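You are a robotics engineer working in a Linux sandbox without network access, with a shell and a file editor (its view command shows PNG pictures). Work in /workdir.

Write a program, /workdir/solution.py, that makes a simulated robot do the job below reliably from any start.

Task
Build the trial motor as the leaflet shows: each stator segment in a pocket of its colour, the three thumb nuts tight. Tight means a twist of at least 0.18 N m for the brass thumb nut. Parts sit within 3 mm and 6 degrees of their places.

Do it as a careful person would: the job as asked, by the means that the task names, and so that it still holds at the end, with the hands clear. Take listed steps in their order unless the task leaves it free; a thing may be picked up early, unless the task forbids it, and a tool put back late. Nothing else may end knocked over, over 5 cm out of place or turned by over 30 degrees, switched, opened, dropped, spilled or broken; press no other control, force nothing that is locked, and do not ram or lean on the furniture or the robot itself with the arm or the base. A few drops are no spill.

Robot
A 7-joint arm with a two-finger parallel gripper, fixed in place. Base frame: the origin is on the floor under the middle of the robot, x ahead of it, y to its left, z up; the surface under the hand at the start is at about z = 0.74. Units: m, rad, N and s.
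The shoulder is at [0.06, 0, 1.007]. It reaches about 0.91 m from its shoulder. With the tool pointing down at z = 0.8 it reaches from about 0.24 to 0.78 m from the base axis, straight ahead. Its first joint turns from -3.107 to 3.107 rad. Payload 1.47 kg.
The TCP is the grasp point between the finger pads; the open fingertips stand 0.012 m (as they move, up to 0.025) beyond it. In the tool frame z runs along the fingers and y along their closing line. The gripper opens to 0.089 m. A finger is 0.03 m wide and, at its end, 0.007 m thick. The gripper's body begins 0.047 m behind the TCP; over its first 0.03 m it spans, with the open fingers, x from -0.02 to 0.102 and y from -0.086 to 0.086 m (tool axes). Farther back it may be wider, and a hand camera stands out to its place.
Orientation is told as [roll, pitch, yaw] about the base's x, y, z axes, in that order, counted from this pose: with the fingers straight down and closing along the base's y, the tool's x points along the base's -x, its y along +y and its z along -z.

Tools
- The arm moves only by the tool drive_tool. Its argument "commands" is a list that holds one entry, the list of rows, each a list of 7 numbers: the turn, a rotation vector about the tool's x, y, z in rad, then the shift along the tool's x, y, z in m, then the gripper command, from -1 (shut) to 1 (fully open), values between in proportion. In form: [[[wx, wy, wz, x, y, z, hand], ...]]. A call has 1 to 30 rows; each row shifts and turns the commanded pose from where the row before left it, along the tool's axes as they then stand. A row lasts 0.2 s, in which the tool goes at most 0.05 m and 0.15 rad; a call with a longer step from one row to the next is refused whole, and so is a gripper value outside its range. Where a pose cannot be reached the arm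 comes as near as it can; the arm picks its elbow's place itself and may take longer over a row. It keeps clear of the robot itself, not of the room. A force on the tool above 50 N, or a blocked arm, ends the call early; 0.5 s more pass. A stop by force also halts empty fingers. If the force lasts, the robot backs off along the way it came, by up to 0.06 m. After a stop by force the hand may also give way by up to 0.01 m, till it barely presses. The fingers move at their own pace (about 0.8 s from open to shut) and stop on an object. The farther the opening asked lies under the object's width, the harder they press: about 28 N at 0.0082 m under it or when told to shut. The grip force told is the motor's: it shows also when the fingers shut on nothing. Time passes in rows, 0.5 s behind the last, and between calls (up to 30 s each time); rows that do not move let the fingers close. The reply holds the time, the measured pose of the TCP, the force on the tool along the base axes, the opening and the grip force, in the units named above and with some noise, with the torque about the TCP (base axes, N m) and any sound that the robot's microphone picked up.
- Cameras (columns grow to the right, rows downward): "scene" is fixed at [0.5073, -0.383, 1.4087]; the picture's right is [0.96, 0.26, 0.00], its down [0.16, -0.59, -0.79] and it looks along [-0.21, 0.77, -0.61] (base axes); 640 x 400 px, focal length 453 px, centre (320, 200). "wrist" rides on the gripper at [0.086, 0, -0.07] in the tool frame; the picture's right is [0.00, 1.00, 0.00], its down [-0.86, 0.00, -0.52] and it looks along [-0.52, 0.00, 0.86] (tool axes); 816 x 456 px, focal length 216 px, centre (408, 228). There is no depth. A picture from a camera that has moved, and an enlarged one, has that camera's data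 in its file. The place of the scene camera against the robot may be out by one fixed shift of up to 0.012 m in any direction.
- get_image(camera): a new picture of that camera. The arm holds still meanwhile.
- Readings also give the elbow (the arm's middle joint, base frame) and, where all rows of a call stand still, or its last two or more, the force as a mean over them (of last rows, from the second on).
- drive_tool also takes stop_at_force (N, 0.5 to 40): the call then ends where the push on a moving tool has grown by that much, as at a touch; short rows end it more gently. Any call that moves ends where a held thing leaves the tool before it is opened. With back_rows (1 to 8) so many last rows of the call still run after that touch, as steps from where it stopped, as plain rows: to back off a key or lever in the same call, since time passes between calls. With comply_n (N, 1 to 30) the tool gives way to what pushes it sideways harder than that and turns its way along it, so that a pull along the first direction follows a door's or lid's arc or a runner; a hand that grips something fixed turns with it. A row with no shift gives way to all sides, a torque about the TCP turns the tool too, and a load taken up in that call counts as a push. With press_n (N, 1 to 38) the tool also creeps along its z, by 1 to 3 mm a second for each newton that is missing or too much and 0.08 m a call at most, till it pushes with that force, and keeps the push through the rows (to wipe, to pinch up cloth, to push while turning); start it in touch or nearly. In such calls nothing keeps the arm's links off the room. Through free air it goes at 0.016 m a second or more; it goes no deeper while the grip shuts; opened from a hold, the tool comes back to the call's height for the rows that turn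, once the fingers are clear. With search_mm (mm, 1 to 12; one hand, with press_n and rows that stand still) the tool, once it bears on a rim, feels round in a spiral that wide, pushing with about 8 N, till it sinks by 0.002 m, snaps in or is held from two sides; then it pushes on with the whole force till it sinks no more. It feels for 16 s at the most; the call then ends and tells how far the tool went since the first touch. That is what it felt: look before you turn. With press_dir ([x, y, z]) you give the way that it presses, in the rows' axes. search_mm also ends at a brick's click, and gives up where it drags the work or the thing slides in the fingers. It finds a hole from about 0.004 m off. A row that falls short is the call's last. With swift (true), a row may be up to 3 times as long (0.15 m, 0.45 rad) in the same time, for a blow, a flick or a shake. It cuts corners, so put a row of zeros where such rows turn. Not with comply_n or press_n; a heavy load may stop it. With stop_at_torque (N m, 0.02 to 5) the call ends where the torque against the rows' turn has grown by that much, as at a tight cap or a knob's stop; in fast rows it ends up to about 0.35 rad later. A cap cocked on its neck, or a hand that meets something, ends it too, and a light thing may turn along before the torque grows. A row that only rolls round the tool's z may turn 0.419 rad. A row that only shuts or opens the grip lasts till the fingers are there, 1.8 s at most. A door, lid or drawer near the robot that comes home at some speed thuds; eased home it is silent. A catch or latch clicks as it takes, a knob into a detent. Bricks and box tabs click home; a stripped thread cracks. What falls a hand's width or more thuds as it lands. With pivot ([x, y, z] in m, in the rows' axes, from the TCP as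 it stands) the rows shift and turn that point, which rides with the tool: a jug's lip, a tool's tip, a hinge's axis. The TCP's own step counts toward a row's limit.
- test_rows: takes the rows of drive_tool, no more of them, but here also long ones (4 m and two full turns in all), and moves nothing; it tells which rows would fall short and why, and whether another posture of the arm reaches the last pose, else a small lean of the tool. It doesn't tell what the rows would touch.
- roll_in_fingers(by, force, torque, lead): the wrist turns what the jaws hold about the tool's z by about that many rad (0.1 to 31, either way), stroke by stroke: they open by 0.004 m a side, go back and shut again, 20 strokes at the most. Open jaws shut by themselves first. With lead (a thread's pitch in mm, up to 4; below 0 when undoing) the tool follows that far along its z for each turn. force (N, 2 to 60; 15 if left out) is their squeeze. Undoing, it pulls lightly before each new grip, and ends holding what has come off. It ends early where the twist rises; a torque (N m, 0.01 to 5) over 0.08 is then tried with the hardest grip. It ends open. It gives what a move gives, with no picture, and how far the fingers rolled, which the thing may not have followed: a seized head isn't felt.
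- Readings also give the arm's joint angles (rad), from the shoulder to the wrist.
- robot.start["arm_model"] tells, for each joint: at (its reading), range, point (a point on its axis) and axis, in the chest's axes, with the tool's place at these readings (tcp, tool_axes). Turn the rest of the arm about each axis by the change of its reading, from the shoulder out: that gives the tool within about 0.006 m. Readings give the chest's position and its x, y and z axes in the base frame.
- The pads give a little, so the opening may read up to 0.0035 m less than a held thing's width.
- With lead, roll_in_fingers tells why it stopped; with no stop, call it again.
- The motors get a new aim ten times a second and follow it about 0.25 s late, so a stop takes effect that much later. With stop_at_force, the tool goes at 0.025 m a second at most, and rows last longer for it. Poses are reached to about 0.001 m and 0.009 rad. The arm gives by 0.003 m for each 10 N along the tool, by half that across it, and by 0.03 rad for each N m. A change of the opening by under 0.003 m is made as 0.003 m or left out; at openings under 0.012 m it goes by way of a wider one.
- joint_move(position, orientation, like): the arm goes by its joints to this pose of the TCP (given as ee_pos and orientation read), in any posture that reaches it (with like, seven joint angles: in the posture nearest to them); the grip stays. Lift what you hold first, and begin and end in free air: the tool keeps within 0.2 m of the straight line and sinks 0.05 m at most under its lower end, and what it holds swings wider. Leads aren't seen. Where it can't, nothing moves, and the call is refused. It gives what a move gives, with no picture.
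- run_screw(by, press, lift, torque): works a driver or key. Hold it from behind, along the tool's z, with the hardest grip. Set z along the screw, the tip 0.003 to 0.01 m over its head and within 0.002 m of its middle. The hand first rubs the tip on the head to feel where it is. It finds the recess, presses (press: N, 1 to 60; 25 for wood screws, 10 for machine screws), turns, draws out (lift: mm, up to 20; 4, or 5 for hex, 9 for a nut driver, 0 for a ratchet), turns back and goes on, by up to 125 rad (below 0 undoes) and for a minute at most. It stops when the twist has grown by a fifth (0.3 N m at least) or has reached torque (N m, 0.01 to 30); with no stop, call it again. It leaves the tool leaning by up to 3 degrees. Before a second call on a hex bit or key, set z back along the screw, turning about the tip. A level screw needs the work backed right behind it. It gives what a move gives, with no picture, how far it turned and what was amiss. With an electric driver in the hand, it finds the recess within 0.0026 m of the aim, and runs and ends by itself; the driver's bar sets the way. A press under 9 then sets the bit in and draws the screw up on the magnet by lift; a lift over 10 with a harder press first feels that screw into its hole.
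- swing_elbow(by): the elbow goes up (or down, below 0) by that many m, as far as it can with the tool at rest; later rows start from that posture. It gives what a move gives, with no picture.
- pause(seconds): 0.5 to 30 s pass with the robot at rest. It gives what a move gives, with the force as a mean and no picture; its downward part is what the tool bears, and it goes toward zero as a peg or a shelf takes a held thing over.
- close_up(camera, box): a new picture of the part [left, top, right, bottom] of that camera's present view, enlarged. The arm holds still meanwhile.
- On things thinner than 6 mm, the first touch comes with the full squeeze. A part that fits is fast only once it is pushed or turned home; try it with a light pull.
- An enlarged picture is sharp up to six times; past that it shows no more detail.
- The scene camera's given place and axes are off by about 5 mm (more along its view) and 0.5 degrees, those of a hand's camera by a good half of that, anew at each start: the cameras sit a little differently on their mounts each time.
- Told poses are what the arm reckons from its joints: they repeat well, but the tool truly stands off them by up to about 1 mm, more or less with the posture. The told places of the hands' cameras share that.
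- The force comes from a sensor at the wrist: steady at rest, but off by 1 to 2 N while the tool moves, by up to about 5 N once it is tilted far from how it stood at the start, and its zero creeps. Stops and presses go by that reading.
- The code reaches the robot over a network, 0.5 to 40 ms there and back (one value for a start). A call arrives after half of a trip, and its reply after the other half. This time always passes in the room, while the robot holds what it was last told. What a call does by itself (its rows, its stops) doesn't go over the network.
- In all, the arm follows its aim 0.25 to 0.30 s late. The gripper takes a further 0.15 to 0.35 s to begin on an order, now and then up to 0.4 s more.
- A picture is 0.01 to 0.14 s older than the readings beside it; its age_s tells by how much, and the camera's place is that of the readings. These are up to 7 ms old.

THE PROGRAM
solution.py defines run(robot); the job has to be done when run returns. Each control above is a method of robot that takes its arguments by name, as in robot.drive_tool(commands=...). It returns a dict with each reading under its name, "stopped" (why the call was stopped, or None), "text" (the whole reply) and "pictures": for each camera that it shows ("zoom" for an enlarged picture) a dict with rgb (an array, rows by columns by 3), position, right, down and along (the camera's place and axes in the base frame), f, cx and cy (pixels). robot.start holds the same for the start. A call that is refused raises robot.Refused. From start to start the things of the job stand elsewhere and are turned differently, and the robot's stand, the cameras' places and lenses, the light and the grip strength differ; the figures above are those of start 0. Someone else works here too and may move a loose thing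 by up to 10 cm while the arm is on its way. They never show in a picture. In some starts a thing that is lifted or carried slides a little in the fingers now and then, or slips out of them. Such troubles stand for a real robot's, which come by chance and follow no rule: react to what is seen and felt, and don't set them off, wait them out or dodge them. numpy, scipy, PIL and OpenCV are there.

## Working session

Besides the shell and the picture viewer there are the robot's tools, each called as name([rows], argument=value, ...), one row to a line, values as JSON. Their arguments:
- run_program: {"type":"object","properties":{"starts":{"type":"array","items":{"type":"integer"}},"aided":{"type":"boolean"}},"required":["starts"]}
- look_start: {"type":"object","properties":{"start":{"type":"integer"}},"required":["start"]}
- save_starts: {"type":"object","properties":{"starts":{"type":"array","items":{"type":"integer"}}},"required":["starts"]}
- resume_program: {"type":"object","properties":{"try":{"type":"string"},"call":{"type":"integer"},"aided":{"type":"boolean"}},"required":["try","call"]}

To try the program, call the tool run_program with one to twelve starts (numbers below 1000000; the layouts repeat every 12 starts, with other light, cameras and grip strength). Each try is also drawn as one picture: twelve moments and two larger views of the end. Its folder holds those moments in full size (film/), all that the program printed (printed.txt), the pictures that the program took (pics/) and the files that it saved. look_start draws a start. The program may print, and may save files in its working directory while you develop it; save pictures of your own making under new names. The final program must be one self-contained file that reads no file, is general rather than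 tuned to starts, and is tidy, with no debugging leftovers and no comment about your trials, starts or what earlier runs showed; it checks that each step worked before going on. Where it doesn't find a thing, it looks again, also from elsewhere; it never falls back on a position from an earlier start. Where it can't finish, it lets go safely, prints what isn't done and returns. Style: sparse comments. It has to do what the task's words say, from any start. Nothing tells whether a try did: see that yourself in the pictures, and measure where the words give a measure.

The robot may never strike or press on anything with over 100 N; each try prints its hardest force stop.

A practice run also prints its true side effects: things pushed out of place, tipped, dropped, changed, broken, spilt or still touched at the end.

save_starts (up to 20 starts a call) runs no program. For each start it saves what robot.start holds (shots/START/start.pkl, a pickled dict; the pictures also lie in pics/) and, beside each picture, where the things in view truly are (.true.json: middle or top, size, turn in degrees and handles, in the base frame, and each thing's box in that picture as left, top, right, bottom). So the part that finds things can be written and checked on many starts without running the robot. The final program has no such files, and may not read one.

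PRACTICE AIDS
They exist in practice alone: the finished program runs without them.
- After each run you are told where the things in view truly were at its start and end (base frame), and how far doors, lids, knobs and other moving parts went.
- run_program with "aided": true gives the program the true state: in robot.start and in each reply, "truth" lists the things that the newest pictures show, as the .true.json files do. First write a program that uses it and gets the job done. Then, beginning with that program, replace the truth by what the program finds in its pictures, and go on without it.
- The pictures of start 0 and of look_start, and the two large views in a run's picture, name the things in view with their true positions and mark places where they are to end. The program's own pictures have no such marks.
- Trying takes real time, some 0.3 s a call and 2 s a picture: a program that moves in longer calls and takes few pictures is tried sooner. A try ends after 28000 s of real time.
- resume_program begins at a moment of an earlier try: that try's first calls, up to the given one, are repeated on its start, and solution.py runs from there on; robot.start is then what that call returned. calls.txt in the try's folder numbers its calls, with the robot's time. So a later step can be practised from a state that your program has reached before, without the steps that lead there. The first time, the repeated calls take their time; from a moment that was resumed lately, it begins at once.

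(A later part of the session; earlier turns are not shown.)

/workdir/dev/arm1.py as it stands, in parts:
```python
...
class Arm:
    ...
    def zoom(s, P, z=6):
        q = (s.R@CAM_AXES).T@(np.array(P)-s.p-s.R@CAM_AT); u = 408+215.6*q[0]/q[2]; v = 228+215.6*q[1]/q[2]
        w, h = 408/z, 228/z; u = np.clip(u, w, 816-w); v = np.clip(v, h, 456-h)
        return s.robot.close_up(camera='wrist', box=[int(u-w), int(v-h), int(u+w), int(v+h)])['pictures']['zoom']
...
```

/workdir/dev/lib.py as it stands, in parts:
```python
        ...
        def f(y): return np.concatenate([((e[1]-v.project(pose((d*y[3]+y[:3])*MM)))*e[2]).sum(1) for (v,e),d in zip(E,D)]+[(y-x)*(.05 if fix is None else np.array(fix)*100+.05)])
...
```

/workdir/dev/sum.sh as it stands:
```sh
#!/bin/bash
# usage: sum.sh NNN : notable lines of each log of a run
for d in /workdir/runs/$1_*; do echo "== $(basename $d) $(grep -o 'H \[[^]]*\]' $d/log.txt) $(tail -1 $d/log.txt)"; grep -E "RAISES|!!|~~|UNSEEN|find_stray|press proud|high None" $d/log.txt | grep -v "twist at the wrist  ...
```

run_program(starts=[1075,1076,1077,1078,1079,1080,1081,1082,1083,1084,1085,1086])

```text
start 1075: the program ran to its end; ended at 1987 s after 784 calls; force stops 0; side effects: none; picture: runs/072_start1075/film.png
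truly, at the start (base frame, m): trial motor housing middle [0.414, 0.414, 0.794], turned -45.0 degrees; red stator segment middle [0.238, 0.634, 0.762], turned 121.0 degrees; yellow stator segment middle [0.321, 0.57, 0.762], turned 26.0 degrees; blue stator segment middle [0.502, 0.554, 0.762], turned -83.0 degrees; red stator segment middle [0.313, 0.287, 0.762], turned -131.0 degrees; yellow stator segment middle [0.433, 0.667, 0.762], turned 62.0 degrees; blue stator segment middle [0.137, 0.629, 0.762], turned 50.0 degrees; red stator segment middle [0.281, 0.382, 0.762], turned 45.0 degrees; yellow stator segment middle [0.027, 0.658, 0.762], turned 42.0 degrees; blue stator segment middle [0.184, 0.516, 0.762], turned 130.0 degrees; motor bearing middle [0.035, 0.563, 0.748], turned 45.0 degrees; motor bearing middle [0.574, 0.285, 0.748], turned 141.0 degrees; magnet rotor middle [0.69, 0.284, 0.799], turned -120.0 degrees; terminal ring middle [0.47, 0.207, 0.749], turned -30.0 degrees; three-armed end shield middle [0.606, 0.422, 0.749], turned -113.0 degrees; white spacer middle [0.645, 0.137, 0.748], turned 85.0 degrees
truly, at the end (base frame, m): trial motor housing middle [0.414, 0.414, 0.794], turned -45.0 degrees; yellow stator segment middle [0.377, 0.396, 0.792], turned 115.0 degrees; blue stator segment middle [0.454, 0.417, 0.792], turned -85.0 degrees; red stator segment middle [0.424, 0.374, 0.792], turned -164.0 degrees; yellow stator segment middle [0.447, 0.39, 0.792], turned -125.0 degrees; blue stator segment middle [0.39, 0.448, 0.792], turned 35.0 degrees; red stator segment middle [0.442, 0.442, 0.792], turned -45.0 degrees; blue stator segment middle [0.396, 0.377, 0.792], turned 155.0 degrees; motor bearing middle [0.414, 0.414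, 0.852], turned 3.0 degrees; magnet rotor middle [0.414, 0.414, 0.819], turned -91.0 degrees; terminal ring middle [0.426, 0.41, 0.822], turned -45.0 degrees; three-armed end shield middle [0.404, 0.406, 0.843], turned -165.0 degrees; white spacer middle [0.452, 0.359, 0.826], turned 123.0 degrees; brass thumb nut middle [0.347, 0.408, 0.848], turned 161.0 degrees; brass thumb nut middle [0.442, 0.474, 0.848], turned 50.0 degrees; brass thumb nut middle [0.452, 0.359, 0.848], turned 63.0 degrees
Trying again, as the red is not between the fingers.
Trying again, as the blue has left the fingers.
Trying again, as the nut has left the fingers.
Trying again, as the nut has left the fingers.
Trying again, as the nut has left the fingers.
The motor is built, and its nuts are tight.

start 1076: the program ran to its end; ended at 1573 s after 605 calls; force stops 0; side effects: none; picture: runs/072_start1076/film.png
truly, at the start (base frame, m): trial motor housing middle [0.535, 0.15, 0.794], turned -90.0 degrees; red stator segment middle [0.391, 0.238, 0.762], turned -167.0 degrees; yellow stator segment middle [0.393, 0.515, 0.762], turned -66.0 degrees; blue stator segment middle [0.7, 0.511, 0.762], turned -126.0 degrees; red stator segment middle [0.398, 0.361, 0.762], turned 118.0 degrees; yellow stator segment middle [0.412, 0.446, 0.762], turned 128.0 degrees; blue stator segment middle [0.329, 0.266, 0.762], turned -111.0 degrees; red stator segment middle [0.507, 0.293, 0.762], turned -22.0 degrees; yellow stator segment middle [0.616, 0.442, 0.762], turned 127.0 degrees; blue stator segment middle [0.601, 0.291, 0.762], turned -130.0 degrees; motor bearing middle [0.691, 0.343, 0.748], turned -75.0 degrees; motor bearing middle [0.578, 0.366, 0.748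], turned 47.0 degrees; magnet rotor middle [0.367, 0.045, 0.799], turned 28.0 degrees; terminal ring middle [0.463, -0.117, 0.749], turned 2.0 degrees; three-armed end shield middle [0.643, -0.043, 0.749], turned -118.0 degrees; white spacer middle [0.538, -0.228, 0.748], turned -30.0 degrees
truly, at the end (base frame, m): trial motor housing middle [0.535, 0.15, 0.794], turned -90.0 degrees; red stator segment middle [0.515, 0.184, 0.792], turned 30.0 degrees; yellow stator segment middle [0.542, 0.11, 0.792], turned -170.0 degrees; blue stator segment middle [0.542, 0.189, 0.792], turned -10.0 degrees; red stator segment middle [0.515, 0.115, 0.792], turned 150.0 degrees; yellow stator segment middle [0.496, 0.164, 0.792], turned 70.0 degrees; blue stator segment middle [0.497, 0.136, 0.792], turned 110.0 degrees; red stator segment middle [0.576, 0.15, 0.792], turned -90.0 degrees; yellow stator segment middle [0.566, 0.176, 0.792], turned -51.0 degrees; blue stator segment middle [0.566, 0.124, 0.792], turned -130.0 degrees; motor bearing middle [0.536, 0.15, 0.852], turned -83.0 degrees; magnet rotor middle [0.535, 0.15, 0.819], turned 43.0 degrees; terminal ring middle [0.542, 0.16, 0.822], turned 30.0 degrees; three-armed end shield middle [0.541, 0.138, 0.843], turned -90.0 degrees; white spacer middle [0.598, 0.172, 0.826], turned 12.0 degrees; white spacer middle [0.524, 0.083, 0.826], turned 68.0 degrees
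The motor is built, and its nuts are tight.

start 1077: the program ran to its end; ended at 1675 s after 660 calls; force stops 0; side effects: none; picture: runs/072_start1077/film.png
truly, at the start (base frame, m): trial motor housing middle [0.449, 0.308, 0.794], turned -45.0 degrees; red stator segment middle [0.539, 0.501, 0.762], turned -23.0 degrees; yellow stator segment middle [0.202, 0.599, 0.762], turned 13.0 degrees; blue stator segment middle [0.313, 0.519, 0.762], turned 129.0 degrees; red stator segment middle [0.581, 0.423, 0.762], turned 39.0 degrees; yellow stator segment middle [0.242, 0.504, 0.762], turned 30.0 degrees; blue stator segment middle [0.124, 0.418, 0.762], turned -175.0 degrees; red stator segment middle [0.119, 0.577, 0.762], turned 20.0 degrees; yellow stator segment middle [0.392, 0.448, 0.762], turned -146.0 degrees; blue stator segment middle [0.194, 0.341, 0.762], turned 38.0 degrees; motor bearing middle [0.151, 0.507, 0.748], turned 105.0 degrees; motor bearing middle [0.341, 0.206, 0.748], turned 152.0 degrees; magnet rotor middle [0.64, -0.07, 0.799], turned 6.0 degrees; terminal ring middle [0.474, 0.077, 0.749], turned -10.0 degrees; three-armed end shield middle [0.658, 0.209, 0.749], turned -29.0 degrees; white spacer middle [0.709, 0.092, 0.748], turned 141.0 degrees
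truly, at the end (base frame, m): trial motor housing middle [0.449, 0.308, 0.794], turned -45.0 degrees; red stator segment middle [0.478, 0.337, 0.792], turned -45.0 degrees; yellow stator segment middle [0.453, 0.349, 0.792], turned -5.0 degrees; blue stator segment middle [0.432, 0.271, 0.792], turned 155.0 degrees; red stator segment middle [0.459, 0.269, 0.792], turned -165.0 degrees; yellow stator segment middle [0.412, 0.29, 0.792], turned 115.0 degrees; blue stator segment middle [0.426, 0.342, 0.792], turned 35.0 degrees; red stator segment middle [0.409, 0.319, 0.792], turned 75.0 degrees; yellow stator segment middle [0.482, 0.284, 0.792], turned -124.0 degrees; blue stator segment middle [0.49, 0.311, 0.792], turned -84.0 degrees; motor bearing middle [0.45, 0.308, 0.852], turned 160.0 degrees; magnet rotor middle [0.45, 0.308, 0.819], turned 47.0 degrees; terminal ring middle [0.447, 0.319, 0.822], turned 75.0 degrees; three-armed end shield middle [0.462, 0.304, 0.843], turned -45.0 degrees; white spacer middle [0.477, 0.368, 0.826], turned 135.0 degrees; white spacer middle [0.488, 0.253, 0.826], turned 27.0 degrees
Trying again, as the ring has slid in the fingers.
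The motor is built, and its nuts are tight.

start 1078: the program ran to its end; ended at 1811 s after 1302 calls; force stops 0; side effects: none; picture: runs/072_start1078/film.png
truly, at the start (base frame, m): trial motor housing middle [0.449, 0.449, 0.794], turned -45.0 degrees; red stator segment middle [0.232, 0.708, 0.762], turned 140.0 degrees; yellow stator segment middle [0.178, 0.624, 0.762], turned -15.0 degrees; blue stator segment middle [0.306, 0.516, 0.762], turned -53.0 degrees; red stator segment middle [0.374, 0.553, 0.762], turned 150.0 degrees; yellow stator segment middle [0.158, 0.792, 0.762], turned -141.0 degrees; blue stator segment middle [0.564, 0.513, 0.762], turned -120.0 degrees; red stator segment middle [0.067, 0.689, 0.762], turned -83.0 degrees; yellow stator segment middle [0.438, 0.611, 0.762], turned -70.0 degrees; blue stator segment middle [0.262, 0.598, 0.762], turned -66.0 degrees; motor bearing middle [0.14, 0.501, 0.748], turned 81.0 degrees; motor bearing middle [0.263, 0.381, 0.748], turned -53.0 degrees; magnet rotor middle [0.83, 0.162, 0.799], turned -123.0 degrees; terminal ring middle [0.531, 0.247, 0.749], turned -137.0 degrees; three-armed end shield middle [0.644, 0.393, 0.749], turned -42.0 degrees; white spacer middle [0.735, -0.012, 0.748], turned 59.0 degrees
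truly, at the end (base frame, m): trial motor housing middle [0.449, 0.449, 0.794], turned -45.0 degrees; red stator segment middle [0.478, 0.479, 0.792], turned -45.0 degrees; yellow stator segment middle [0.452, 0.49, 0.792], turned -5.0 degrees; blue stator segment middle [0.432, 0.413, 0.792], turned 155.0 degrees; red stator segment middle [0.41, 0.46, 0.792], turned 75.0 degrees; yellow stator segment middle [0.412, 0.431, 0.792], turned 115.0 degrees; blue stator segment middle [0.426, 0.483, 0.792], turned 35.0 degrees; red stator segment middle [0.459, 0.41, 0.792], turned -165.0 degrees; yellow stator segment middle [0.483, 0.426, 0.792], turned -125.0 degrees; blue stator segment middle [0.49, 0.453, 0.792], turned -85.0 degrees; motor bearing middle [0.604, 0.374, 0.748], turned 55.0 degrees; magnet rotor middle [0.448, 0.449, 0.826], turned -71.0 degrees; terminal ring middle [0.441, 0.441, 0.822], turned -165.0 degrees; three-armed end shield middle [0.46, 0.445, 0.843], turned -45.0 degrees; white spacer middle [0.487, 0.394, 0.826], turned 95.0 degrees; brass thumb nut middle [0.661, 0.079, 0.748], turned -7.0 degrees
Trying again, as the bearing does not go into its seat.
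Trying again, as the bearing does not go into its seat.
Trying again, as the bearing does not go into its seat.
Trying again, as the bearing does not go into its seat.
Trying again, as the bearing does not go into its seat.
Trying again, as the bearing does not go into its seat.
Trying again, as the bearing does not go into its seat.
Trying again, as the bearing does not go into its seat.
Trying again, as the bearing does not go into its seat.
Trying again, as the bearing does not go into its seat.
Trying again, as the bearing does not go into its seat.
Trying again, as the bearing does not go into its seat.
Trying again, as the bearing does not go into its seat.
Trying again, as the bearing does not go into its seat.
Trying again, as the bearing does not go into its seat.
Trying again, as the bearing does not go into its seat.
Stopped, as a step keeps failing. Not done: bearing, nut, nut, nut, tightening the nuts and checking the shaft.

start 1079: the program ran to its end; ended at 2144 s after 878 calls; force stops 0; side effects: none; picture: runs/072_start1079/film.png
truly, at the start (base frame, m): trial motor housing middle [0.414, 0.414, 0.794], turned -45.0 degrees; red stator segment middle [0.247, 0.491, 0.762], turned 47.0 degrees; yellow stator segment middle [0.284, 0.691, 0.762], turned 11.0 degrees; blue stator segment middle [0.373, 0.692, 0.762], turned 157.0 degrees; red stator segment middle [0.122, 0.695, 0.762], turned -52.0 degrees; yellow stator segment middle [0.496, 0.496, 0.762], turned -33.0 degrees; blue stator segment middle [0.192, 0.414, 0.762], turned 89.0 degrees; red stator segment middle [0.337, 0.556, 0.762], turned -137.0 degrees; yellow stator segment middle [0.13, 0.54, 0.762], turned -91.0 degrees; blue stator segment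 middle [0.427, 0.602, 0.762], turned -24.0 degrees; motor bearing middle [0.117, 0.469, 0.748], turned -120.0 degrees; motor bearing middle [0.323, 0.635, 0.748], turned -67.0 degrees; magnet rotor middle [0.797, 0.163, 0.799], turned 37.0 degrees; terminal ring middle [0.423, 0.241, 0.749], turned 138.0 degrees; three-armed end shield middle [0.598, 0.351, 0.749], turned 120.0 degrees; white spacer middle [0.491, 0.065, 0.748], turned 36.0 degrees
truly, at the end (base frame, m): trial motor housing middle [0.414, 0.414, 0.794], turned -45.0 degrees; red stator segment middle [0.375, 0.424, 0.792], turned 75.0 degrees; yellow stator segment middle [0.417, 0.455, 0.792], turned -5.0 degrees; blue stator segment middle [0.396, 0.377, 0.792], turned 155.0 degrees; red stator segment middle [0.443, 0.443, 0.792], turned -45.0 degrees; yellow stator segment middle [0.446, 0.391, 0.792], turned -125.0 degrees; blue stator segment middle [0.39, 0.447, 0.792], turned 35.0 degrees; red stator segment middle [0.424, 0.375, 0.792], turned -165.0 degrees; yellow stator segment middle [0.376, 0.397, 0.792], turned 115.0 degrees; blue stator segment middle [0.454, 0.417, 0.792], turned -85.0 degrees; motor bearing middle [0.414, 0.414, 0.852], turned -90.0 degrees; magnet rotor middle [0.414, 0.414, 0.819], turned 66.0 degrees; terminal ring middle [0.405, 0.406, 0.822], turned -165.0 degrees; three-armed end shield middle [0.404, 0.405, 0.843], turned -165.0 degrees; white spacer middle [0.442, 0.475, 0.826], turned 53.0 degrees; brass thumb nut middle [0.347, 0.408, 0.848], turned -89.0 degrees
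Trying again, as the red has left the fingers.
Trying again, as the red is not between the fingers.
Trying again, as the red is not between the fingers.
Trying again, as the red has left the fingers.
Trying again, as the yellow has left the fingers.
Trying again, as the yellow has left the fingers.
Trying again, as the yellow has left the fingers.
Trying again, as the yellow has left the fingers.
Trying again, as the yellow has left the fingers.
The motor is built, and its nuts are tight.

start 1080: the program ran to its end; ended at 1791 s after 702 calls; force stops 0; side effects: none; picture: runs/072_start1080/film.png
truly, at the start (base frame, m): trial motor housing middle [0.308, 0.449, 0.794], turned -45.0 degrees; red stator segment middle [0.45, 0.518, 0.762], turned -33.0 degrees; yellow stator segment middle [0.125, 0.451, 0.762], turned -56.0 degrees; blue stator segment middle [0.125, 0.668, 0.762], turned -125.0 degrees; red stator segment middle [0.214, 0.609, 0.762], turned -87.0 degrees; yellow stator segment middle [0.214, 0.704, 0.762], turned -6.0 degrees; blue stator segment middle [-0.052, 0.567, 0.762], turned -65.0 degrees; red stator segment middle [0.091, 0.533, 0.762], turned 35.0 degrees; yellow stator segment middle [0.347, 0.639, 0.762], turned -59.0 degrees; blue stator segment middle [0.052, 0.685, 0.762], turned -120.0 degrees; motor bearing middle [0.02, 0.504, 0.748], turned 162.0 degrees; motor bearing middle [0.237, 0.367, 0.748], turned 118.0 degrees; magnet rotor middle [0.629, 0.214, 0.799], turned 55.0 degrees; terminal ring middle [0.337, 0.265, 0.749], turned 153.0 degrees; three-armed end shield middle [0.506, 0.388, 0.749], turned 25.0 degrees; white spacer middle [0.463, 0.162, 0.748], turned 165.0 degrees
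truly, at the end (base frame, m): trial motor housing middle [0.308, 0.449, 0.794], turned -45.0 degrees; red stator segment middle [0.336, 0.478, 0.792], turned -45.0 degrees; yellow stator segment middle [0.341, 0.425, 0.792], turned -125.0 degrees; blue stator segment middle [0.29, 0.412, 0.792], turned 155.0 degrees; red stator segment middle [0.318, 0.41, 0.792], turned -164.0 degrees; yellow stator segment middle [0.27, 0.432, 0.792], turned 115.0 degrees; blue stator segment middle [0.348, 0.452, 0.792], turned -85.0 degrees; red stator segment middle [0.268, 0.46, 0.792], turned 75.0 degrees; yellow stator segment middle [0.311, 0.49, 0.792], turned -5.0 degrees; blue stator segment middle [0.284, 0.483, 0.792], turned 35.0 degrees; motor bearing middle [0.307, 0.45, 0.852], turned 141.0 degrees; magnet rotor middle [0.308, 0.45, 0.819], turned 89.0 degrees; terminal ring middle [0.304, 0.462, 0.823], turned 75.0 degrees; three-armed end shield middle [0.305, 0.462, 0.843], turned 75.0 degrees; white spacer middle [0.336, 0.51, 0.826], turned -157.0 degrees; white spacer middle [0.346, 0.394, 0.826], turned -69.0 degrees
Trying again, as the yellow has left the fingers.
Trying again, as the yellow has left the fingers.
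Trying again, as the nut has left the fingers.
The motor is built, and its nuts are tight.

start 1081: the program ran to its end; ended at 1652 s after 670 calls; force stops 0; side effects: none; picture: runs/072_start1081/film.png
truly, at the start (base frame, m): trial motor housing middle [0.535, 0.15, 0.794], turned -90.0 degrees; red stator segment middle [0.42, 0.213, 0.762], turned -99.0 degrees; yellow stator segment middle [0.383, 0.305, 0.762], turned -13.0 degrees; blue stator segment middle [0.502, 0.421, 0.762], turned -105.0 degrees; red stator segment middle [0.569, 0.39, 0.762], turned 73.0 degrees; yellow stator segment middle [0.425, 0.424, 0.762], turned -61.0 degrees; blue stator segment middle [0.607, 0.588, 0.762], turned 0.0 degrees; red stator segment middle [0.411, 0.585, 0.762], turned -130.0 degrees; yellow stator segment middle [0.461, 0.318, 0.762], turned -121.0 degrees; blue stator segment middle [0.653, 0.437, 0.762], turned 59.0 degrees; motor bearing middle [0.645, 0.244, 0.748], turned 135.0 degrees; motor bearing middle [0.339, 0.195, 0.748], turned 39.0 degrees; magnet rotor middle [0.811, -0.165, 0.799], turned -84.0 degrees; terminal ring middle [0.392, 0.06, 0.749], turned 0.0 degrees; three-armed end shield middle [0.58, -0.021, 0.749], turned -162.0 degrees; white spacer middle [0.648, -0.146, 0.748], turned 160.0 degrees
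truly, at the end (base frame, m): trial motor housing middle [0.535, 0.15, 0.794], turned -90.0 degrees; red stator segment middle [0.576, 0.15, 0.792], turned -90.0 degrees; yellow stator segment middle [0.542, 0.11, 0.792], turned -170.0 degrees; blue stator segment middle [0.566, 0.124, 0.792], turned -130.0 degrees; red stator segment middle [0.515, 0.185, 0.792], turned 30.0 degrees; yellow stator segment middle [0.566, 0.176, 0.792], turned -50.0 degrees; blue stator segment middle [0.496, 0.135, 0.792], turned 110.0 degrees; red stator segment middle [0.515, 0.115, 0.792], turned 150.0 degrees; yellow stator segment middle [0.497, 0.164, 0.792], turned 70.0 degrees; blue stator segment middle [0.542, 0.19, 0.792], turned -10.0 degrees; motor bearing middle [0.535, 0.15, 0.852], turned 127.0 degrees; magnet rotor middle [0.536, 0.15, 0.819], turned -55.0 degrees; terminal ring middle [0.541, 0.16, 0.822], turned 30.0 degrees; three-armed end shield middle [0.541, 0.139, 0.843], turned -90.0 degrees; white spacer middle [0.598, 0.173, 0.826], turned -167.0 degrees; white spacer middle [0.524, 0.084, 0.826], turned -96.0 degrees
The motor is built, and its nuts are tight.

start 1082: the program ran to its end; ended at 1642 s after 661 calls; force stops 0; side effects: none; picture: runs/072_start1082/film.png
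truly, at the start (base frame, m): trial motor housing middle [0.535, 0.1, 0.794], turned -90.0 degrees; red stator segment middle [0.366, 0.419, 0.762], turned 145.0 degrees; yellow stator segment middle [0.513, -0.013, 0.762], turned -9.0 degrees; blue stator segment middle [0.616, 0.497, 0.762], turned 85.0 degrees; red stator segment middle [0.671, 0.002, 0.762], turned 11.0 degrees; yellow stator segment middle [0.571, 0.215, 0.762], turned -71.0 degrees; blue stator segment middle [0.73, 0.344, 0.762], turned 114.0 degrees; red stator segment middle [0.691, 0.253, 0.762], turned 108.0 degrees; yellow stator segment middle [0.645, 0.155, 0.762], turned -159.0 degrees; blue stator segment middle [0.47, 0.323, 0.762], turned -43.0 degrees; motor bearing middle [0.464, 0.391, 0.748], turned -99.0 degrees; motor bearing middle [0.673, 0.068, 0.748], turned 46.0 degrees; magnet rotor middle [0.605, -0.379, 0.799], turned -174.0 degrees; terminal ring middle [0.394, -0.2, 0.749], turned 33.0 degrees; three-armed end shield middle [0.573, -0.133, 0.749], turned -92.0 degrees; white spacer middle [0.333, 0.032, 0.748], turned 121.0 degrees
truly, at the end (base frame, m): trial motor housing middle [0.535, 0.1, 0.794], turned -90.0 degrees; red stator segment middle [0.515, 0.065, 0.792], turned 150.0 degrees; yellow stator segment middle [0.497, 0.114, 0.792], turned 71.0 degrees; blue stator segment middle [0.542, 0.14, 0.792], turned -10.0 degrees; yellow stator segment middle [0.566, 0.127, 0.792], turned -51.0 degrees; blue stator segment middle [0.497, 0.086, 0.792], turned 110.0 degrees; red stator segment middle [0.576, 0.1, 0.792], turned -90.0 degrees; yellow stator segment middle [0.542, 0.059, 0.792], turned -170.0 degrees; blue stator segment middle [0.566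, 0.074, 0.792], turned -130.0 degrees; motor bearing middle [0.535, 0.1, 0.852], turned 52.0 degrees; magnet rotor middle [0.536, 0.1, 0.819], turned -127.0 degrees; terminal ring middle [0.542, 0.11, 0.822], turned 30.0 degrees; three-armed end shield middle [0.541, 0.088, 0.843], turned -90.0 degrees; white spacer middle [0.599, 0.122, 0.826], turned 177.0 degrees; brass thumb nut middle [0.598, 0.123, 0.848], turned -63.0 degrees; brass thumb nut middle [0.523, 0.034, 0.848], turned -72.0 degrees
Trying again, as the yellow is not between the fingers.
The motor is built, and its nuts are tight.

start 1083: the program ran to its end; ended at 1623 s after 627 calls; force stops 0; side effects: none; picture: runs/072_start1083/film.png
truly, at the start (base frame, m): trial motor housing middle [0.343, 0.414, 0.794], turned -45.0 degrees; red stator segment middle [0.237, 0.575, 0.762], turned -95.0 degrees; yellow stator segment middle [0.164, 0.405, 0.762], turned 5.0 degrees; blue stator segment middle [0.303, 0.651, 0.762], turned -120.0 degrees; red stator segment middle [0.015, 0.536, 0.762], turned -1.0 degrees; yellow stator segment middle [0.161, 0.664, 0.762], turned -103.0 degrees; blue stator segment middle [0.101, 0.598, 0.762], turned 105.0 degrees; red stator segment middle [0.049, 0.678, 0.762], turned 76.0 degrees; yellow stator segment middle [0.422, 0.539, 0.762], turned 176.0 degrees; blue stator segment middle [0.196, 0.719, 0.762], turned -165.0 degrees; motor bearing middle [0.37, 0.571, 0.748], turned -39.0 degrees; motor bearing middle [0.223, 0.275, 0.748], turned 78.0 degrees; magnet rotor middle [0.542, 0.034, 0.799], turned -17.0 degrees; terminal ring middle [0.448, 0.214, 0.749], turned 51.0 degrees; three-armed end shield middle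 [0.542, 0.337, 0.749], turned -137.0 degrees; white spacer middle [0.601, 0.132, 0.748], turned 35.0 degrees
truly, at the end (base frame, m): trial motor housing middle [0.343, 0.414, 0.794], turned -45.0 degrees; red stator segment middle [0.354, 0.374, 0.792], turned -165.0 degrees; yellow stator segment middle [0.346, 0.455, 0.792], turned -6.0 degrees; blue stator segment middle [0.325, 0.376, 0.792], turned 155.0 degrees; red stator segment middle [0.372, 0.443, 0.792], turned -45.0 degrees; yellow stator segment middle [0.377, 0.39, 0.792], turned -125.0 degrees; blue stator segment middle [0.32, 0.447, 0.792], turned 35.0 degrees; red stator segment middle [0.304, 0.424, 0.792], turned 75.0 degrees; yellow stator segment middle [0.306, 0.396, 0.792], turned 115.0 degrees; blue stator segment middle [0.383, 0.417, 0.792], turned -85.0 degrees; motor bearing middle [0.343, 0.414, 0.852], turned -42.0 degrees; magnet rotor middle [0.343, 0.414, 0.819], turned 41.0 degrees; terminal ring middle [0.34, 0.427, 0.822], turned 75.0 degrees; three-armed end shield middle [0.333, 0.405, 0.843], turned -165.0 degrees; white spacer middle [0.371, 0.475, 0.826], turned 53.0 degrees; white spacer middle [0.381, 0.359, 0.826], turned -17.0 degrees
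Trying again, as the yellow is not between the fingers.
The motor is built, and its nuts are tight.

start 1084: the program ran to its end; ended at 1959 s after 809 calls; force stops 0; side effects: none; picture: runs/072_start1084/film.png
truly, at the start (base frame, m): trial motor housing middle [0.484, 0.343, 0.794], turned -45.0 degrees; red stator segment middle [0.339, 0.413, 0.762], turned -72.0 degrees; yellow stator segment middle [0.213, 0.519, 0.762], turned -130.0 degrees; blue stator segment middle [0.324, 0.263, 0.762], turned -44.0 degrees; red stator segment middle [0.603, 0.466, 0.762], turned -136.0 degrees; yellow stator segment middle [0.193, 0.459, 0.762], turned -129.0 degrees; blue stator segment middle [0.103, 0.446, 0.762], turned 134.0 degrees; red stator segment middle [0.368, 0.565, 0.762], turned -141.0 degrees; yellow stator segment middle [0.489, 0.516, 0.762], turned 56.0 degrees; blue stator segment middle [0.324, 0.609, 0.762], turned 2.0 degrees; motor bearing middle [0.569, 0.418, 0.748], turned -106.0 degrees; motor bearing middle [0.386, 0.46, 0.748], turned 59.0 degrees; magnet rotor middle [0.874, 0.324, 0.799], turned -164.0 degrees; terminal ring middle [0.542, 0.129, 0.749], turned -55.0 degrees; three-armed end shield middle [0.704, 0.262, 0.749], turned -62.0 degrees; white spacer middle [0.724, -0.041, 0.748], turned -99.0 degrees
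truly, at the end (base frame, m): trial motor housing middle [0.484, 0.343, 0.794], turned -45.0 degrees; red stator segment middle [0.513, 0.372, 0.792], turned -45.0 degrees; yellow stator segment middle [0.517, 0.32, 0.792], turned -125.0 degrees; blue stator segment middle [0.524, 0.347, 0.792], turned -85.0 degrees; red stator segment middle [0.495, 0.304, 0.792], turned -165.0 degrees; yellow stator segment middle [0.447, 0.326, 0.792], turned 115.0 degrees; blue stator segment middle [0.467, 0.306, 0.792], turned 154.0 degrees; red stator segment middle [0.445, 0.354, 0.792], turned -105.0 degrees; yellow stator segment middle [0.488, 0.384, 0.792], turned -5.0 degrees; blue stator segment middle [0.461, 0.376, 0.792], turned 35.0 degrees; motor bearing middle [0.484, 0.343, 0.852], turned -92.0 degrees; magnet rotor middle [0.484, 0.343, 0.819], turned -144.0 degrees; terminal ring middle [0.497, 0.34, 0.822], turned -45.0 degrees; three-armed end shield middle [0.497, 0.339, 0.843], turned -45.0 degrees; brass thumb nut middle [0.513, 0.404, 0.848], turned -133.0 degrees; brass thumb nut middle [0.523, 0.288, 0.848], turned 5.0 degrees
Trying again, as the red is not between the fingers.
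Trying again, as the red has left the fingers.
Trying again, as the red has left the fingers.
Trying again, as the nut has left the fingers.
Trying again, as the nut has left the fingers.
The motor is built, and its nuts are tight.

start 1085: the program ran to its end; ended at 1894 s after 740 calls; force stops 0; side effects: none; picture: runs/072_start1085/film.png
truly, at the start (base frame, m): trial motor housing middle [0.449, 0.449, 0.794], turned -45.0 degrees; red stator segment middle [0.292, 0.51, 0.762], turned 128.0 degrees; yellow stator segment middle [0.173, 0.702, 0.762], turned 10.0 degrees; blue stator segment middle [0.401, 0.794, 0.762], turned 98.0 degrees; red stator segment middle [0.106, 0.622, 0.762], turned 162.0 degrees; yellow stator segment middle [0.337, 0.619, 0.762], turned 100.0 degrees; blue stator segment middle [0.476, 0.64, 0.762], turned -105.0 degrees; red stator segment middle [0.35, 0.386, 0.762], turned 20.0 degrees; yellow stator segment middle [0.324, 0.722, 0.762], turned 125.0 degrees; blue stator segment middle [0.126, 0.536, 0.762], turned -103.0 degrees; motor bearing middle [0.253, 0.399, 0.748], turned 95.0 degrees; motor bearing middle [0.361, 0.291, 0.748], turned -135.0 degrees; magnet rotor middle [0.853, 0.196, 0.764], turned -125.0 degrees; terminal ring middle [0.555, 0.22, 0.749], turned 35.0 degrees; three-armed end shield middle [0.708, 0.354, 0.749], turned 36.0 degrees; white spacer middle [0.651, 0.143, 0.748], turned -12.0 degrees
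truly, at the end (base frame, m): trial motor housing middle [0.449, 0.449, 0.794], turned -45.0 degrees; red stator segment middle [0.478, 0.478, 0.792], turned -45.0 degrees; yellow stator segment middle [0.453, 0.49, 0.792], turned -5.0 degrees; blue stator segment middle [0.425, 0.483, 0.792], turned 35.0 degrees; red stator segment middle [0.459, 0.41, 0.792], turned -165.0 degrees; yellow stator segment middle [0.412, 0.431, 0.792], turned 115.0 degrees; blue stator segment middle [0.431, 0.412, 0.792], turned 155.0 degrees; red stator segment middle [0.409, 0.46, 0.792], turned 75.0 degrees; yellow stator segment middle [0.483, 0.426, 0.792], turned -126.0 degrees; blue stator segment middle [0.49, 0.453, 0.792], turned -85.0 degrees; motor bearing middle [0.449, 0.45, 0.852], turned 71.0 degrees; magnet rotor middle [0.449, 0.45, 0.819], turned -13.0 degrees; terminal ring middle [0.447, 0.462, 0.822], turned 75.0 degrees; three-armed end shield middle [0.447, 0.462, 0.843], turned 75.0 degrees; white spacer middle [0.477, 0.51, 0.826], turned 42.0 degrees; white spacer middle [0.382, 0.444, 0.826], turned -130.0 degrees
Trying again, as the blue has left the fingers.
Trying again, as the blue is not between the fingers.
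Trying again, as the rotor has left the fingers.
Trying again, as the rotor has slid in the fingers.
Trying again, as the spacer has left the fingers.
The motor is built, and its nuts are tight.

start 1086: the program ran to its end; ended at 1972 s after 789 calls; force stops 0; side effects: none; picture: runs/072_start1086/film.png
truly, at the start (base frame, m): trial motor housing middle [0.378, 0.449, 0.794], turned -45.0 degrees; red stator segment middle [0.221, 0.427, 0.762], turned -35.0 degrees; yellow stator segment middle [0.294, 0.251, 0.762], turned -129.0 degrees; blue stator segment middle [0.015, 0.661, 0.762], turned -30.0 degrees; red stator segment middle [0.333, 0.675, 0.762], turned 76.0 degrees; yellow stator segment middle [0.175, 0.39, 0.762], turned -96.0 degrees; blue stator segment middle [0.445, 0.589, 0.762], turned 31.0 degrees; red stator segment middle [0.16, 0.811, 0.762], turned 131.0 degrees; yellow stator segment middle [0.258, 0.725, 0.762], turned 5.0 degrees; blue stator segment middle [0.484, 0.542, 0.762], turned -9.0 degrees; motor bearing middle [0.281, 0.346, 0.748], turned -173.0 degrees; motor bearing middle [0.16, 0.53, 0.748], turned 113.0 degrees; magnet rotor middle [0.788, 0.199, 0.764], turned -119.0 degrees; terminal ring middle [0.431, 0.208, 0.749], turned -177.0 degrees; three-armed end shield middle [0.573, 0.37, 0.749], turned -73.0 degrees; white spacer middle [0.724, 0.355, 0.748], turned -71.0 degrees
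truly, at the end (base frame, m): trial motor housing middle [0.378, 0.449, 0.794], turned -45.0 degrees; red stator segment middle [0.407, 0.478, 0.792], turned -46.0 degrees; yellow stator segment middle [0.382, 0.49, 0.792], turned -5.0 degrees; blue stator segment middle [0.419, 0.453, 0.792], turned -85.0 degrees; red stator segment middle [0.339, 0.46, 0.792], turned 75.0 degrees; yellow stator segment middle [0.411, 0.426, 0.792], turned -125.0 degrees; blue stator segment middle [0.355, 0.483, 0.792], turned 35.0 degrees; red stator segment middle [0.389, 0.409, 0.792], turned -165.0 degrees; yellow stator segment middle [0.341, 0.431, 0.792], turned 115.0 degrees; blue stator segment middle [0.36, 0.412, 0.792], turned 155.0 degrees; motor bearing middle [0.379, 0.449, 0.852], turned 90.0 degrees; magnet rotor middle [0.378, 0.449, 0.819], turned 43.0 degrees; terminal ring middle [0.369, 0.441, 0.822], turned -165.0 degrees; three-armed end shield middle [0.391, 0.445, 0.843], turned -45.0 degrees; white spacer middle [0.406, 0.51, 0.826], turned -38.0 degrees; white spacer middle [0.312, 0.443, 0.826], turned -62.0 degrees
Trying again, as the red is not between the fingers.
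Trying again, as the rotor has slid in the fingers.
Trying again, as the rotor does not sit right.
Trying again, as the ring is not found in reach.
The motor is built, and its nuts are tight.
```

```bash
cd /workdir; dev/sum.sh 072 150 10 | grep -v "inspect \(red\|blue\|yellow\) .* None"
```

```text
== 072_start1075 H [413.2 413.4 740. ] cpu 64
#111 t203 take RAISES the red is not between the fingers [237.8 632.7 802. ] w46.0
   ~~ #567 heard: thud
#570 t1030 inspect nut 0.09 high None 
== 072_start1076 H [535.  150.2 740. ] cpu 38
== 072_start1077 H [448.8 308.4 739.9] cpu 41
#308 t552 measure_load UNSEEN 0.05>0.08 d[0. 0. 0.] r[0. 0. 0.] w55.0 
== 072_start1078 H [449.3 449.2 739.8] cpu 49
== 072_start1079 H [414.2 413.9 739.8] cpu 91
#102 t188 find_stray [316.7 446.8 739.9] size [50.  43.5 52.6] 
#110 t206 take RAISES the red is not between the fingers [323.6 449.3 791.1] w52.8
#122 t228 find_stray [325.9 454.8 739.1] size [45.1 45.5 51.5] 
#131 t249 take RAISES the red is not between the fingers [324.3 450.3 781.3] w52.8
#146 t274 find_stray [314.6 459.8 738.8] size [57.4 56.  57.1] 
   ~~ #275 heard: thud
== 072_start1080 H [307.5 449.5 740.2] cpu 52
#182 t311 find_stray [187.  457.8 741.7] size [42.2 38.5 50.3] 
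== 072_start1081 H [535.9 150.1 740.2] cpu 37
== 072_start1082 H [535.5  99.1 740. ] cpu 37
#205 t343 take RAISES the yellow is not between the fingers [519.3  -5.  790.2] w51.4
== 072_start1083 H [342.9 413.4 739.7] cpu 57
#136 t256 take RAISES the yellow is not between the fingers [161.5 663.1 802.4] w45.5
== 072_start1084 H [484.8 343.3 739.6] cpu 89
#91 t162 take RAISES the red is not between the fingers [367.9 565.2 802.5] w45.4
== 072_start1085 H [449.2 449.2 739.7] cpu 64
#305 t548 take RAISES the blue is not between the fingers [452.4 595.  773.1] w66.4
#402 t772 measure_load UNSEEN 0.45>0.53 d[0. 0. 0.] r[0. 0. 0.] w11.6 
   ~~ #453 heard: thud
#455 t878 inspect spacer 0.23 high None 
== 072_start1086 H [377.4 448.5 739.8] cpu 60
#112 t204 take RAISES the red is not between the fingers [332.8 672.6 790.4] w46.4
#330 t604 measure_load UNSEEN 0.00>0.54 d[0. 0. 0.] r[0. 0. 0.] w11.5 
#377 t715 inspect rotor 0.37 high None 
#391 t734 press proud 16.2 rotor 14N
#404 t756 find_stray [380.8 449.2 770.2] size [ 47.8  47.8 118. ] 
#446 t857 approach RAISES the ring is not found in reach [442.7 212.8 824.8] w27.7
```

```bash
cd /workdir; awk '/---- red/{f=1} /---- yellow/{f=0} f' runs/072_start1084/log.txt | cut -c1-180 | grep -v joint_move | head -70
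```

```text
#81 ---- red
#83 t151 notice yel96(489,516) red89(368,565) blu83(324,609) | 18
#83 t151 approach red89(368,565) lean 0.00 tw 0.4 cost 0.0 open 46 suits 1 rights () 
#91 t162 take RAISES the red is not between the fingers [367.9 565.2 802.5] w45.4
#92 ---- red
#94 t168 notice red88(339,413) | 18
#94 t168 approach red88(339,413) lean 0.00 tw -0.9 cost 0.0 open 46 suits 1 rights () 
#98 t174 take w30.1 F[-0.3  0.1 -1.5] q[ 0.  -0.  -0.9]
#100 t178 measure_load  0.69>0.71 d[-0.2  0.7  0. ] r[-0.   0.  -0.3] w30.1 
#102 t184 foot 38.4 F[-0.1  0.2 -1.5]
#105 t186 inspect red 0.89 high -0.0 
#112 ---- red
#114 t201 notice yel92(489,516) red75(398,633) blu70(322,609) | 17
#116 t208 notice red92(604,465) yel85(490,516) bea84(569,418) | 17
#116 t208 approach red92(604,465) lean 0.35 tw -0.1 cost 0.7 open 46 suits 0 rights () 
#123 t219 take w30.1 F[-0.1  0.3 -1.8] q[-0.3  0.4 -0.3]
   !! #124 drive_tool stopped in row 7: the held thing left the tool; the commanded pose is now the measured one
#124 t221 put_down RAISES the red has left the fingers [547.3 471.4 856.6] w0.0
#127 t228 notice shi75(692,269) yel80(489,516) red73(590,468) bea82(569,417) | 17
   fit area -213 start [493.2 385.7 866.6] tilt 14
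#131 t236 find_stray none
#131 ---- red
#133 t242 notice red94(591,469) yel71(490,516) bea89(569,418) | 17
#133 t242 approach red94(591,469) lean 0.00 tw -0.1 cost 0.0 open 46 suits 1 rights () 
#137 t248 take w30.1 F[-0.1  0.3 -1.6] q[-0.3  0.3 -0.1]
#139 t252 measure_load  0.81>0.81 d[-0.4  0.3 -0. ] r[ 0.1 -0.  -0.2] w30.1 
#141 t257 foot 38.5 F[-0.2  0.  -1.3]
#144 t260 inspect red 0.90 high 0.2 
#151 ---- red
#153 t274 notice red96(398,633) | 16
#153 t274 approach red96(398,633) lean 0.00 tw 1.6 cost 1.0 open 51 suits 0 rights () 
#161 t286 take w35.2 F[-0.4  0.  -2. ] q[ 0.1 -0.1  1.7]
#166 t299 put_down red100(284,402) q[ 0.1 -0.   1.6]
#168 t303 notice yel92(193,459) red85(284,402) | 16
#168 t303 approach red85(284,402) lean 0.00 tw 0.4 cost 0.0 open 46 suits 1 rights () 
#173 t311 take w30.1 F[-0.4  0.5 -1.5] q[ 0.2 -0.1  0.4]
   !! #174 drive_tool stopped in row 14: the held thing left the tool; the commanded pose is now the measured one
#177 t317 notice yel86(489,516) blu85(324,263) yel77(214,518) yel76(193,459) blu63(327,609) | 15
#180 t327 notice rin59(530,136) blu59(323,264) yel56(488,515) bea80(569,418) spa64(608,397) | 17
   fit area -261 start [530.  292.4 802.6] tilt 12
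#186 t339 find_stray none
#186 ---- red
#202 t363 take_stock 15 shi72(694,269) rin100(531,134) red/2/74(269,439) blu75(103,446) blu78(325,262) yel63(193,459) yel79(490,516) yel70(214,518) blu60(325,608) bea89(570,418) nu
#210 t390 notice yel97(193,459) yel95(214,518) red91(268,439) | 15
#215 t400 notice yel92(193,459) red/2/85(267,439) yel76(213,518) | 15
#217 t404 notice yel97(213,518) yel95(193,459) red89(268,439) | 15
#219 t407 notice yel89(193,459) red/2/82(267,439) yel76(213,518) | 15
#221 t411 notice yel98(213,518) yel94(193,459) red91(268,439) | 15
#223 t414 notice yel89(193,459) red78(268,439) yel68(213,518) | 15
#223 t414 approach red78(268,439) lean 0.00 tw 1.2 cost 0.0 open 46 suits 1 rights () 
#228 t422 take w30.1 F[-0.5 -0.2 -1.2] q[ 0.4 -0.2  1.4]
#230 t427 measure_load  0.66>0.66 d[-1.  -0.2  0.1] r[-0.  -0.1  0.2] w30.1 
#232 t432 foot 38.0 F[-0.2  0.  -1.3]
#235 t435 inspect red 0.39 high None 
#242 t448 push left 5.0 w0.0
#245 t451 press proud -0.0 red 14N
```

```bash
cd /workdir && awk '/---- bearing/{f=1} /---- red/{exit} f' runs/072_start1078/log.txt | cut -c1-150; awk '/---- rotor/{f=1} f' runs/072_start1078/log.txt | cut -c1-150 | grep -v "notice\|joint_move" | head -62
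```

```text
#40 ---- bearing
#42 t98 notice bea92(262,381) | 20
#42 t98 approach bea92(262,381) lean 0.00 tw 1.4 cost 0.0 open 48 suits 1 rights () 
#47 t105 take w31.7 F[ 0.   0.  -0.5] q[-0.4  0.2  1.2]
#49 t109 measure_load  0.95>0.95 d[-0.4 -0.3  0.2] r[ 0.   0.1 -0. ] w31.7 
#53 t116 foot 27.6 F[0.  0.5 0.2]
#53 t116 foot 27.6 F[0.  0.5 0.2]
#60 t121 push left -1.2 w31.3
#75 t138 push left 4.9 w0.0
#78 t142 press proud 0.1 bearing 44N
#330 ---- rotor
#332 t606 approach rot88(831,162) lean 0.35 tw 0.1 cost 0.7 open 28 suits 1 rights () 
#337 t616 take w11.9 F[ 0.3 -0.1 -5.2] q[-0.3  0.3  0. ]
#340 t624 measure_load  0.96>0.96 d[-0.4 -0.  -0. ] r[-0.  0. -0.] w11.9 
#342 t631 foot 22.0 F[ 0.8 -0.3 -0.7]
#346 t636 inspect rotor 0.88 high -0.8 
#351 ---- ring
#353 t648 approach rin100(534,258) lean 0.00 tw -1.4 cost 0.0 open 28 suits 1 rights () 
#357 t655 take w55.1 F[ 0.  -0.3 -1.1] q[-0.2  0.2 -1.5]
#359 t660 measure_load  0.62>0.93 d[-0.2  0.3 -2.5] r[ 0.   0.1 -1. ] w55.1 
#363 t666 foot 74.3 F[ 0.1 -0.4 -0.4]
#366 t669 inspect ring 0.89 high -0.2 
#370 ---- spacer
#372 t679 approach spa100(359,288) lean 0.00 tw -1.3 cost 0.0 open 31 suits 1 rights () 
#380 t689 take w14.0 F[-0.1 -0.3 -0.2] q[-0.2  0.1 -1.3]
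#382 t693 measure_load  0.98>0.98 d[-0.2  0.5 -0. ] r[-0.  0. -0.] w14.0 
#384 t698 foot 78.0 F[ 0.2 -0.2  0. ]
#387 t701 inspect spacer 0.88 high -0.0 
#392 ---- spacer
#394 t712 approach spa100(734,-12) lean 0.00 tw -1.3 cost 0.0 open 31 suits 1 rights () 
#401 t721 take w14.4 F[ 0.3 -0.2 -0.5] q[-0.4  0.4 -1.5]
#404 t730 measure_load  0.91>0.91 d[-0.1  0.4 -0.1] r[-0.  0.  0.] w14.4 
#406 t734 foot 77.8 F[ 0.  -0.3 -0.3]
#409 t737 inspect spacer 0.83 high -0.4 
#415 ---- spacer
#417 t748 approach spa100(695,198) lean 0.00 tw -1.2 cost 0.0 open 31 suits 1 rights () 
#421 t754 take w14.8 F[0.2 0.1 0.1] q[-0.4  0.4 -1.4]
#423 t761 measure_load  1.00>1.00 d[-0.2  0.3  0. ] r[-0. -0.  0.] w14.8 
#427 t768 foot 78.1 F[ 0.2 -0.2  0.2]
#430 t770 inspect spacer 0.86 high 1.9 
#435 ---- shield
#437 t780 approach shi75(631,395) lean 0.00 tw -1.4 cost 0.0 open 60 suits 1 rights () 
#442 t787 take w43.6 F[ 0.2 -0.3 -1.2] q[-0.4  0.4 -1.5]
#444 t791 measure_load  0.85>0.85 d[-0.5  0.4  0.2] r[ 0.1  0.2 -0.2] w43.6 
#449 t800 foot 93.6 F[ 0.  -0.8  0. ]
#452 t803 inspect shield 0.71 high -0.2 
#457 ---- bearing
#459 t814 approach bea97(140,501) lean 0.00 tw -1.3 cost 0.0 open 48 suits 1 rights () 
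#463 t820 take w31.3 F[ 0.2 -0.3 -0.8] q[-0.3  0.2 -1.4]
#465 t826 measure_load  0.95>0.95 d[0.3 0.1 0.3] r[-0.   0.1 -0. ] w31.3 
#470 t831 foot 144.3 F[-0.1 -0.3  0. ]
#472 t832 measure_load  0.95>0.95 d[-0.6  0.1 -0.1] r[ 0.  -0.1  0. ] w31.3 
#475 t836 foot 144.5 F[ 0.2 -0.3  0.1]
#477 t837 measure_load  0.95>0.95 d[ 0.1 -0.  -0.2] r[ 0.  -0.1  0. ] w31.3 
#479 t839 foot 144.4 F[ 0.  -0.3  0.2]
#481 t840 measure_load  0.95>0.95 d[ 0.4  0.3 -0.1] r[ 0.  -0.1  0. ] w31.3 
#483 t843 foot 144.8 F[ 0.2 -0.2 -0.2]
#485 t844 measure_load  0.95>0.95 d[-0.4 -0.1 -0. ] r[ 0.  -0.1  0. ] w31.3 
#490 t849 foot 144.4 F[ 0.  -0.2  0.1]
#492 t850 measure_load  0.95>0.95 d[-0.1 -0.3 -0. ] r[ 0.  -0.1  0. ] w31.0 
#494 t852 foot 144.4 F[ 0.1 -0.4 -0.2]
#496 t853 measure_load  0.95>0.95 d[-0.1  0.6  0. ] r[ 0. -0.  0.] w31.0 
#498 t856 foot 144.3 F[ 0.1 -0.5 -0.1]
#500 t857 measure_load  0.95>0.95 d[ 0.1 -0.3 -0.1] r[ 0.  -0.1  0. ] w31.0 
#503 t860 foot 144.3 F[ 0.3 -0.6  0.4]
#510 t875 put_down bea100(604,372) q[-0.4  0.3 -1.8]
#511 ---- bearing
#513 t880 approach bea94(603,373) lean 0.00 tw -1.5 cost 0.0 open 48 suits 1 rights () 
#517 t886 take w31.7 F[ 0.  -0.1 -0.8] q[-0.4  0.4 -1.7]
#519 t890 measure_load  0.94>0.94 d[-0.7  0.5  0.2] r[0.  0.1 0. ] w31.7 
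#524 t895 foot 144.4 F[ 0.1 -0.2  0.4]
#526 t896 measure_load  0.94>0.94 d[-0.2 -0.2  0.1] r[ 0. -0.  0.] w31.7 
```

```bash
cd /workdir && cat > dev/pic.py <<'E'
import cv2,numpy as np,glob,sys,json
def files(run):
    fs=sorted(glob.glob(f'/workdir/runs/{run}/pics/*zoom.png'),key=lambda f:int(f.split('/')[-1].split('_')[0]))
    cl=[int(l.split()[0]) for l in open(f'/workdir/runs/{run}/calls.txt') if 'close_up' in l]
    return dict(zip(cl[::-1],fs[::-1]))
if __name__=='__main__':
    m=files(sys.argv[1]); ims=[]
    for c in map(int,sys.argv[2:]):
        im=cv2.resize(cv2.imread(m[c]),(612,342)); cv2.putText(im,str(c),(5,20),0,.7,(0,255,255),2); ims.append(im)
    if len(ims)%2: ims.append(ims[0]*0)
    cv2.imwrite('/workdir/v/a.png',np.vstack([np.hstack(ims[i:i+2]) for i in range(0,len(ims),2)]))
E
python3 dev/pic.py 072_start1084 210 215 223 230 235 144; cat dev/off.py | head -40
```

```text
from lib import *
def U(v): return None if v is None else Pose(np.array(v[:3]),rot(v[3:]))
class R0:
    Refused=KeyError
def job_at(run,call,shot=0):
    r=R0(); r.start=pickle.load(open(f'/workdir/shots/{shot}/start.pkl','rb')); s=Job(r)
    d=[json.loads(l.split(' ',1)[1]) for l in open(f'/workdir/runs/{run}/states.txt') if l.startswith(f'{call} ')][-1]
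    L=lambda ps:[Part(KINDS[n] if i<0 else FALLEN[n][i],U(v)) for n,i,v in ps]
    s.mount,s.gain,s.table=np.array(d['mount']),np.array(d['gain']),d['table']; s.housing,s.plate,s.studs,s.leaflet=map(U,d['poses'])
    s.pockets=[U(x) for x in d['pockets']]; s.colours=d['colours']; s.loose,s.stands,s.built=L(d['loose']),L(d['stands']),L(d['built'])
    s.known_top=[np.array(x) for x in d['top']]; s.may_lie=set(d['lie'])
    return s
```

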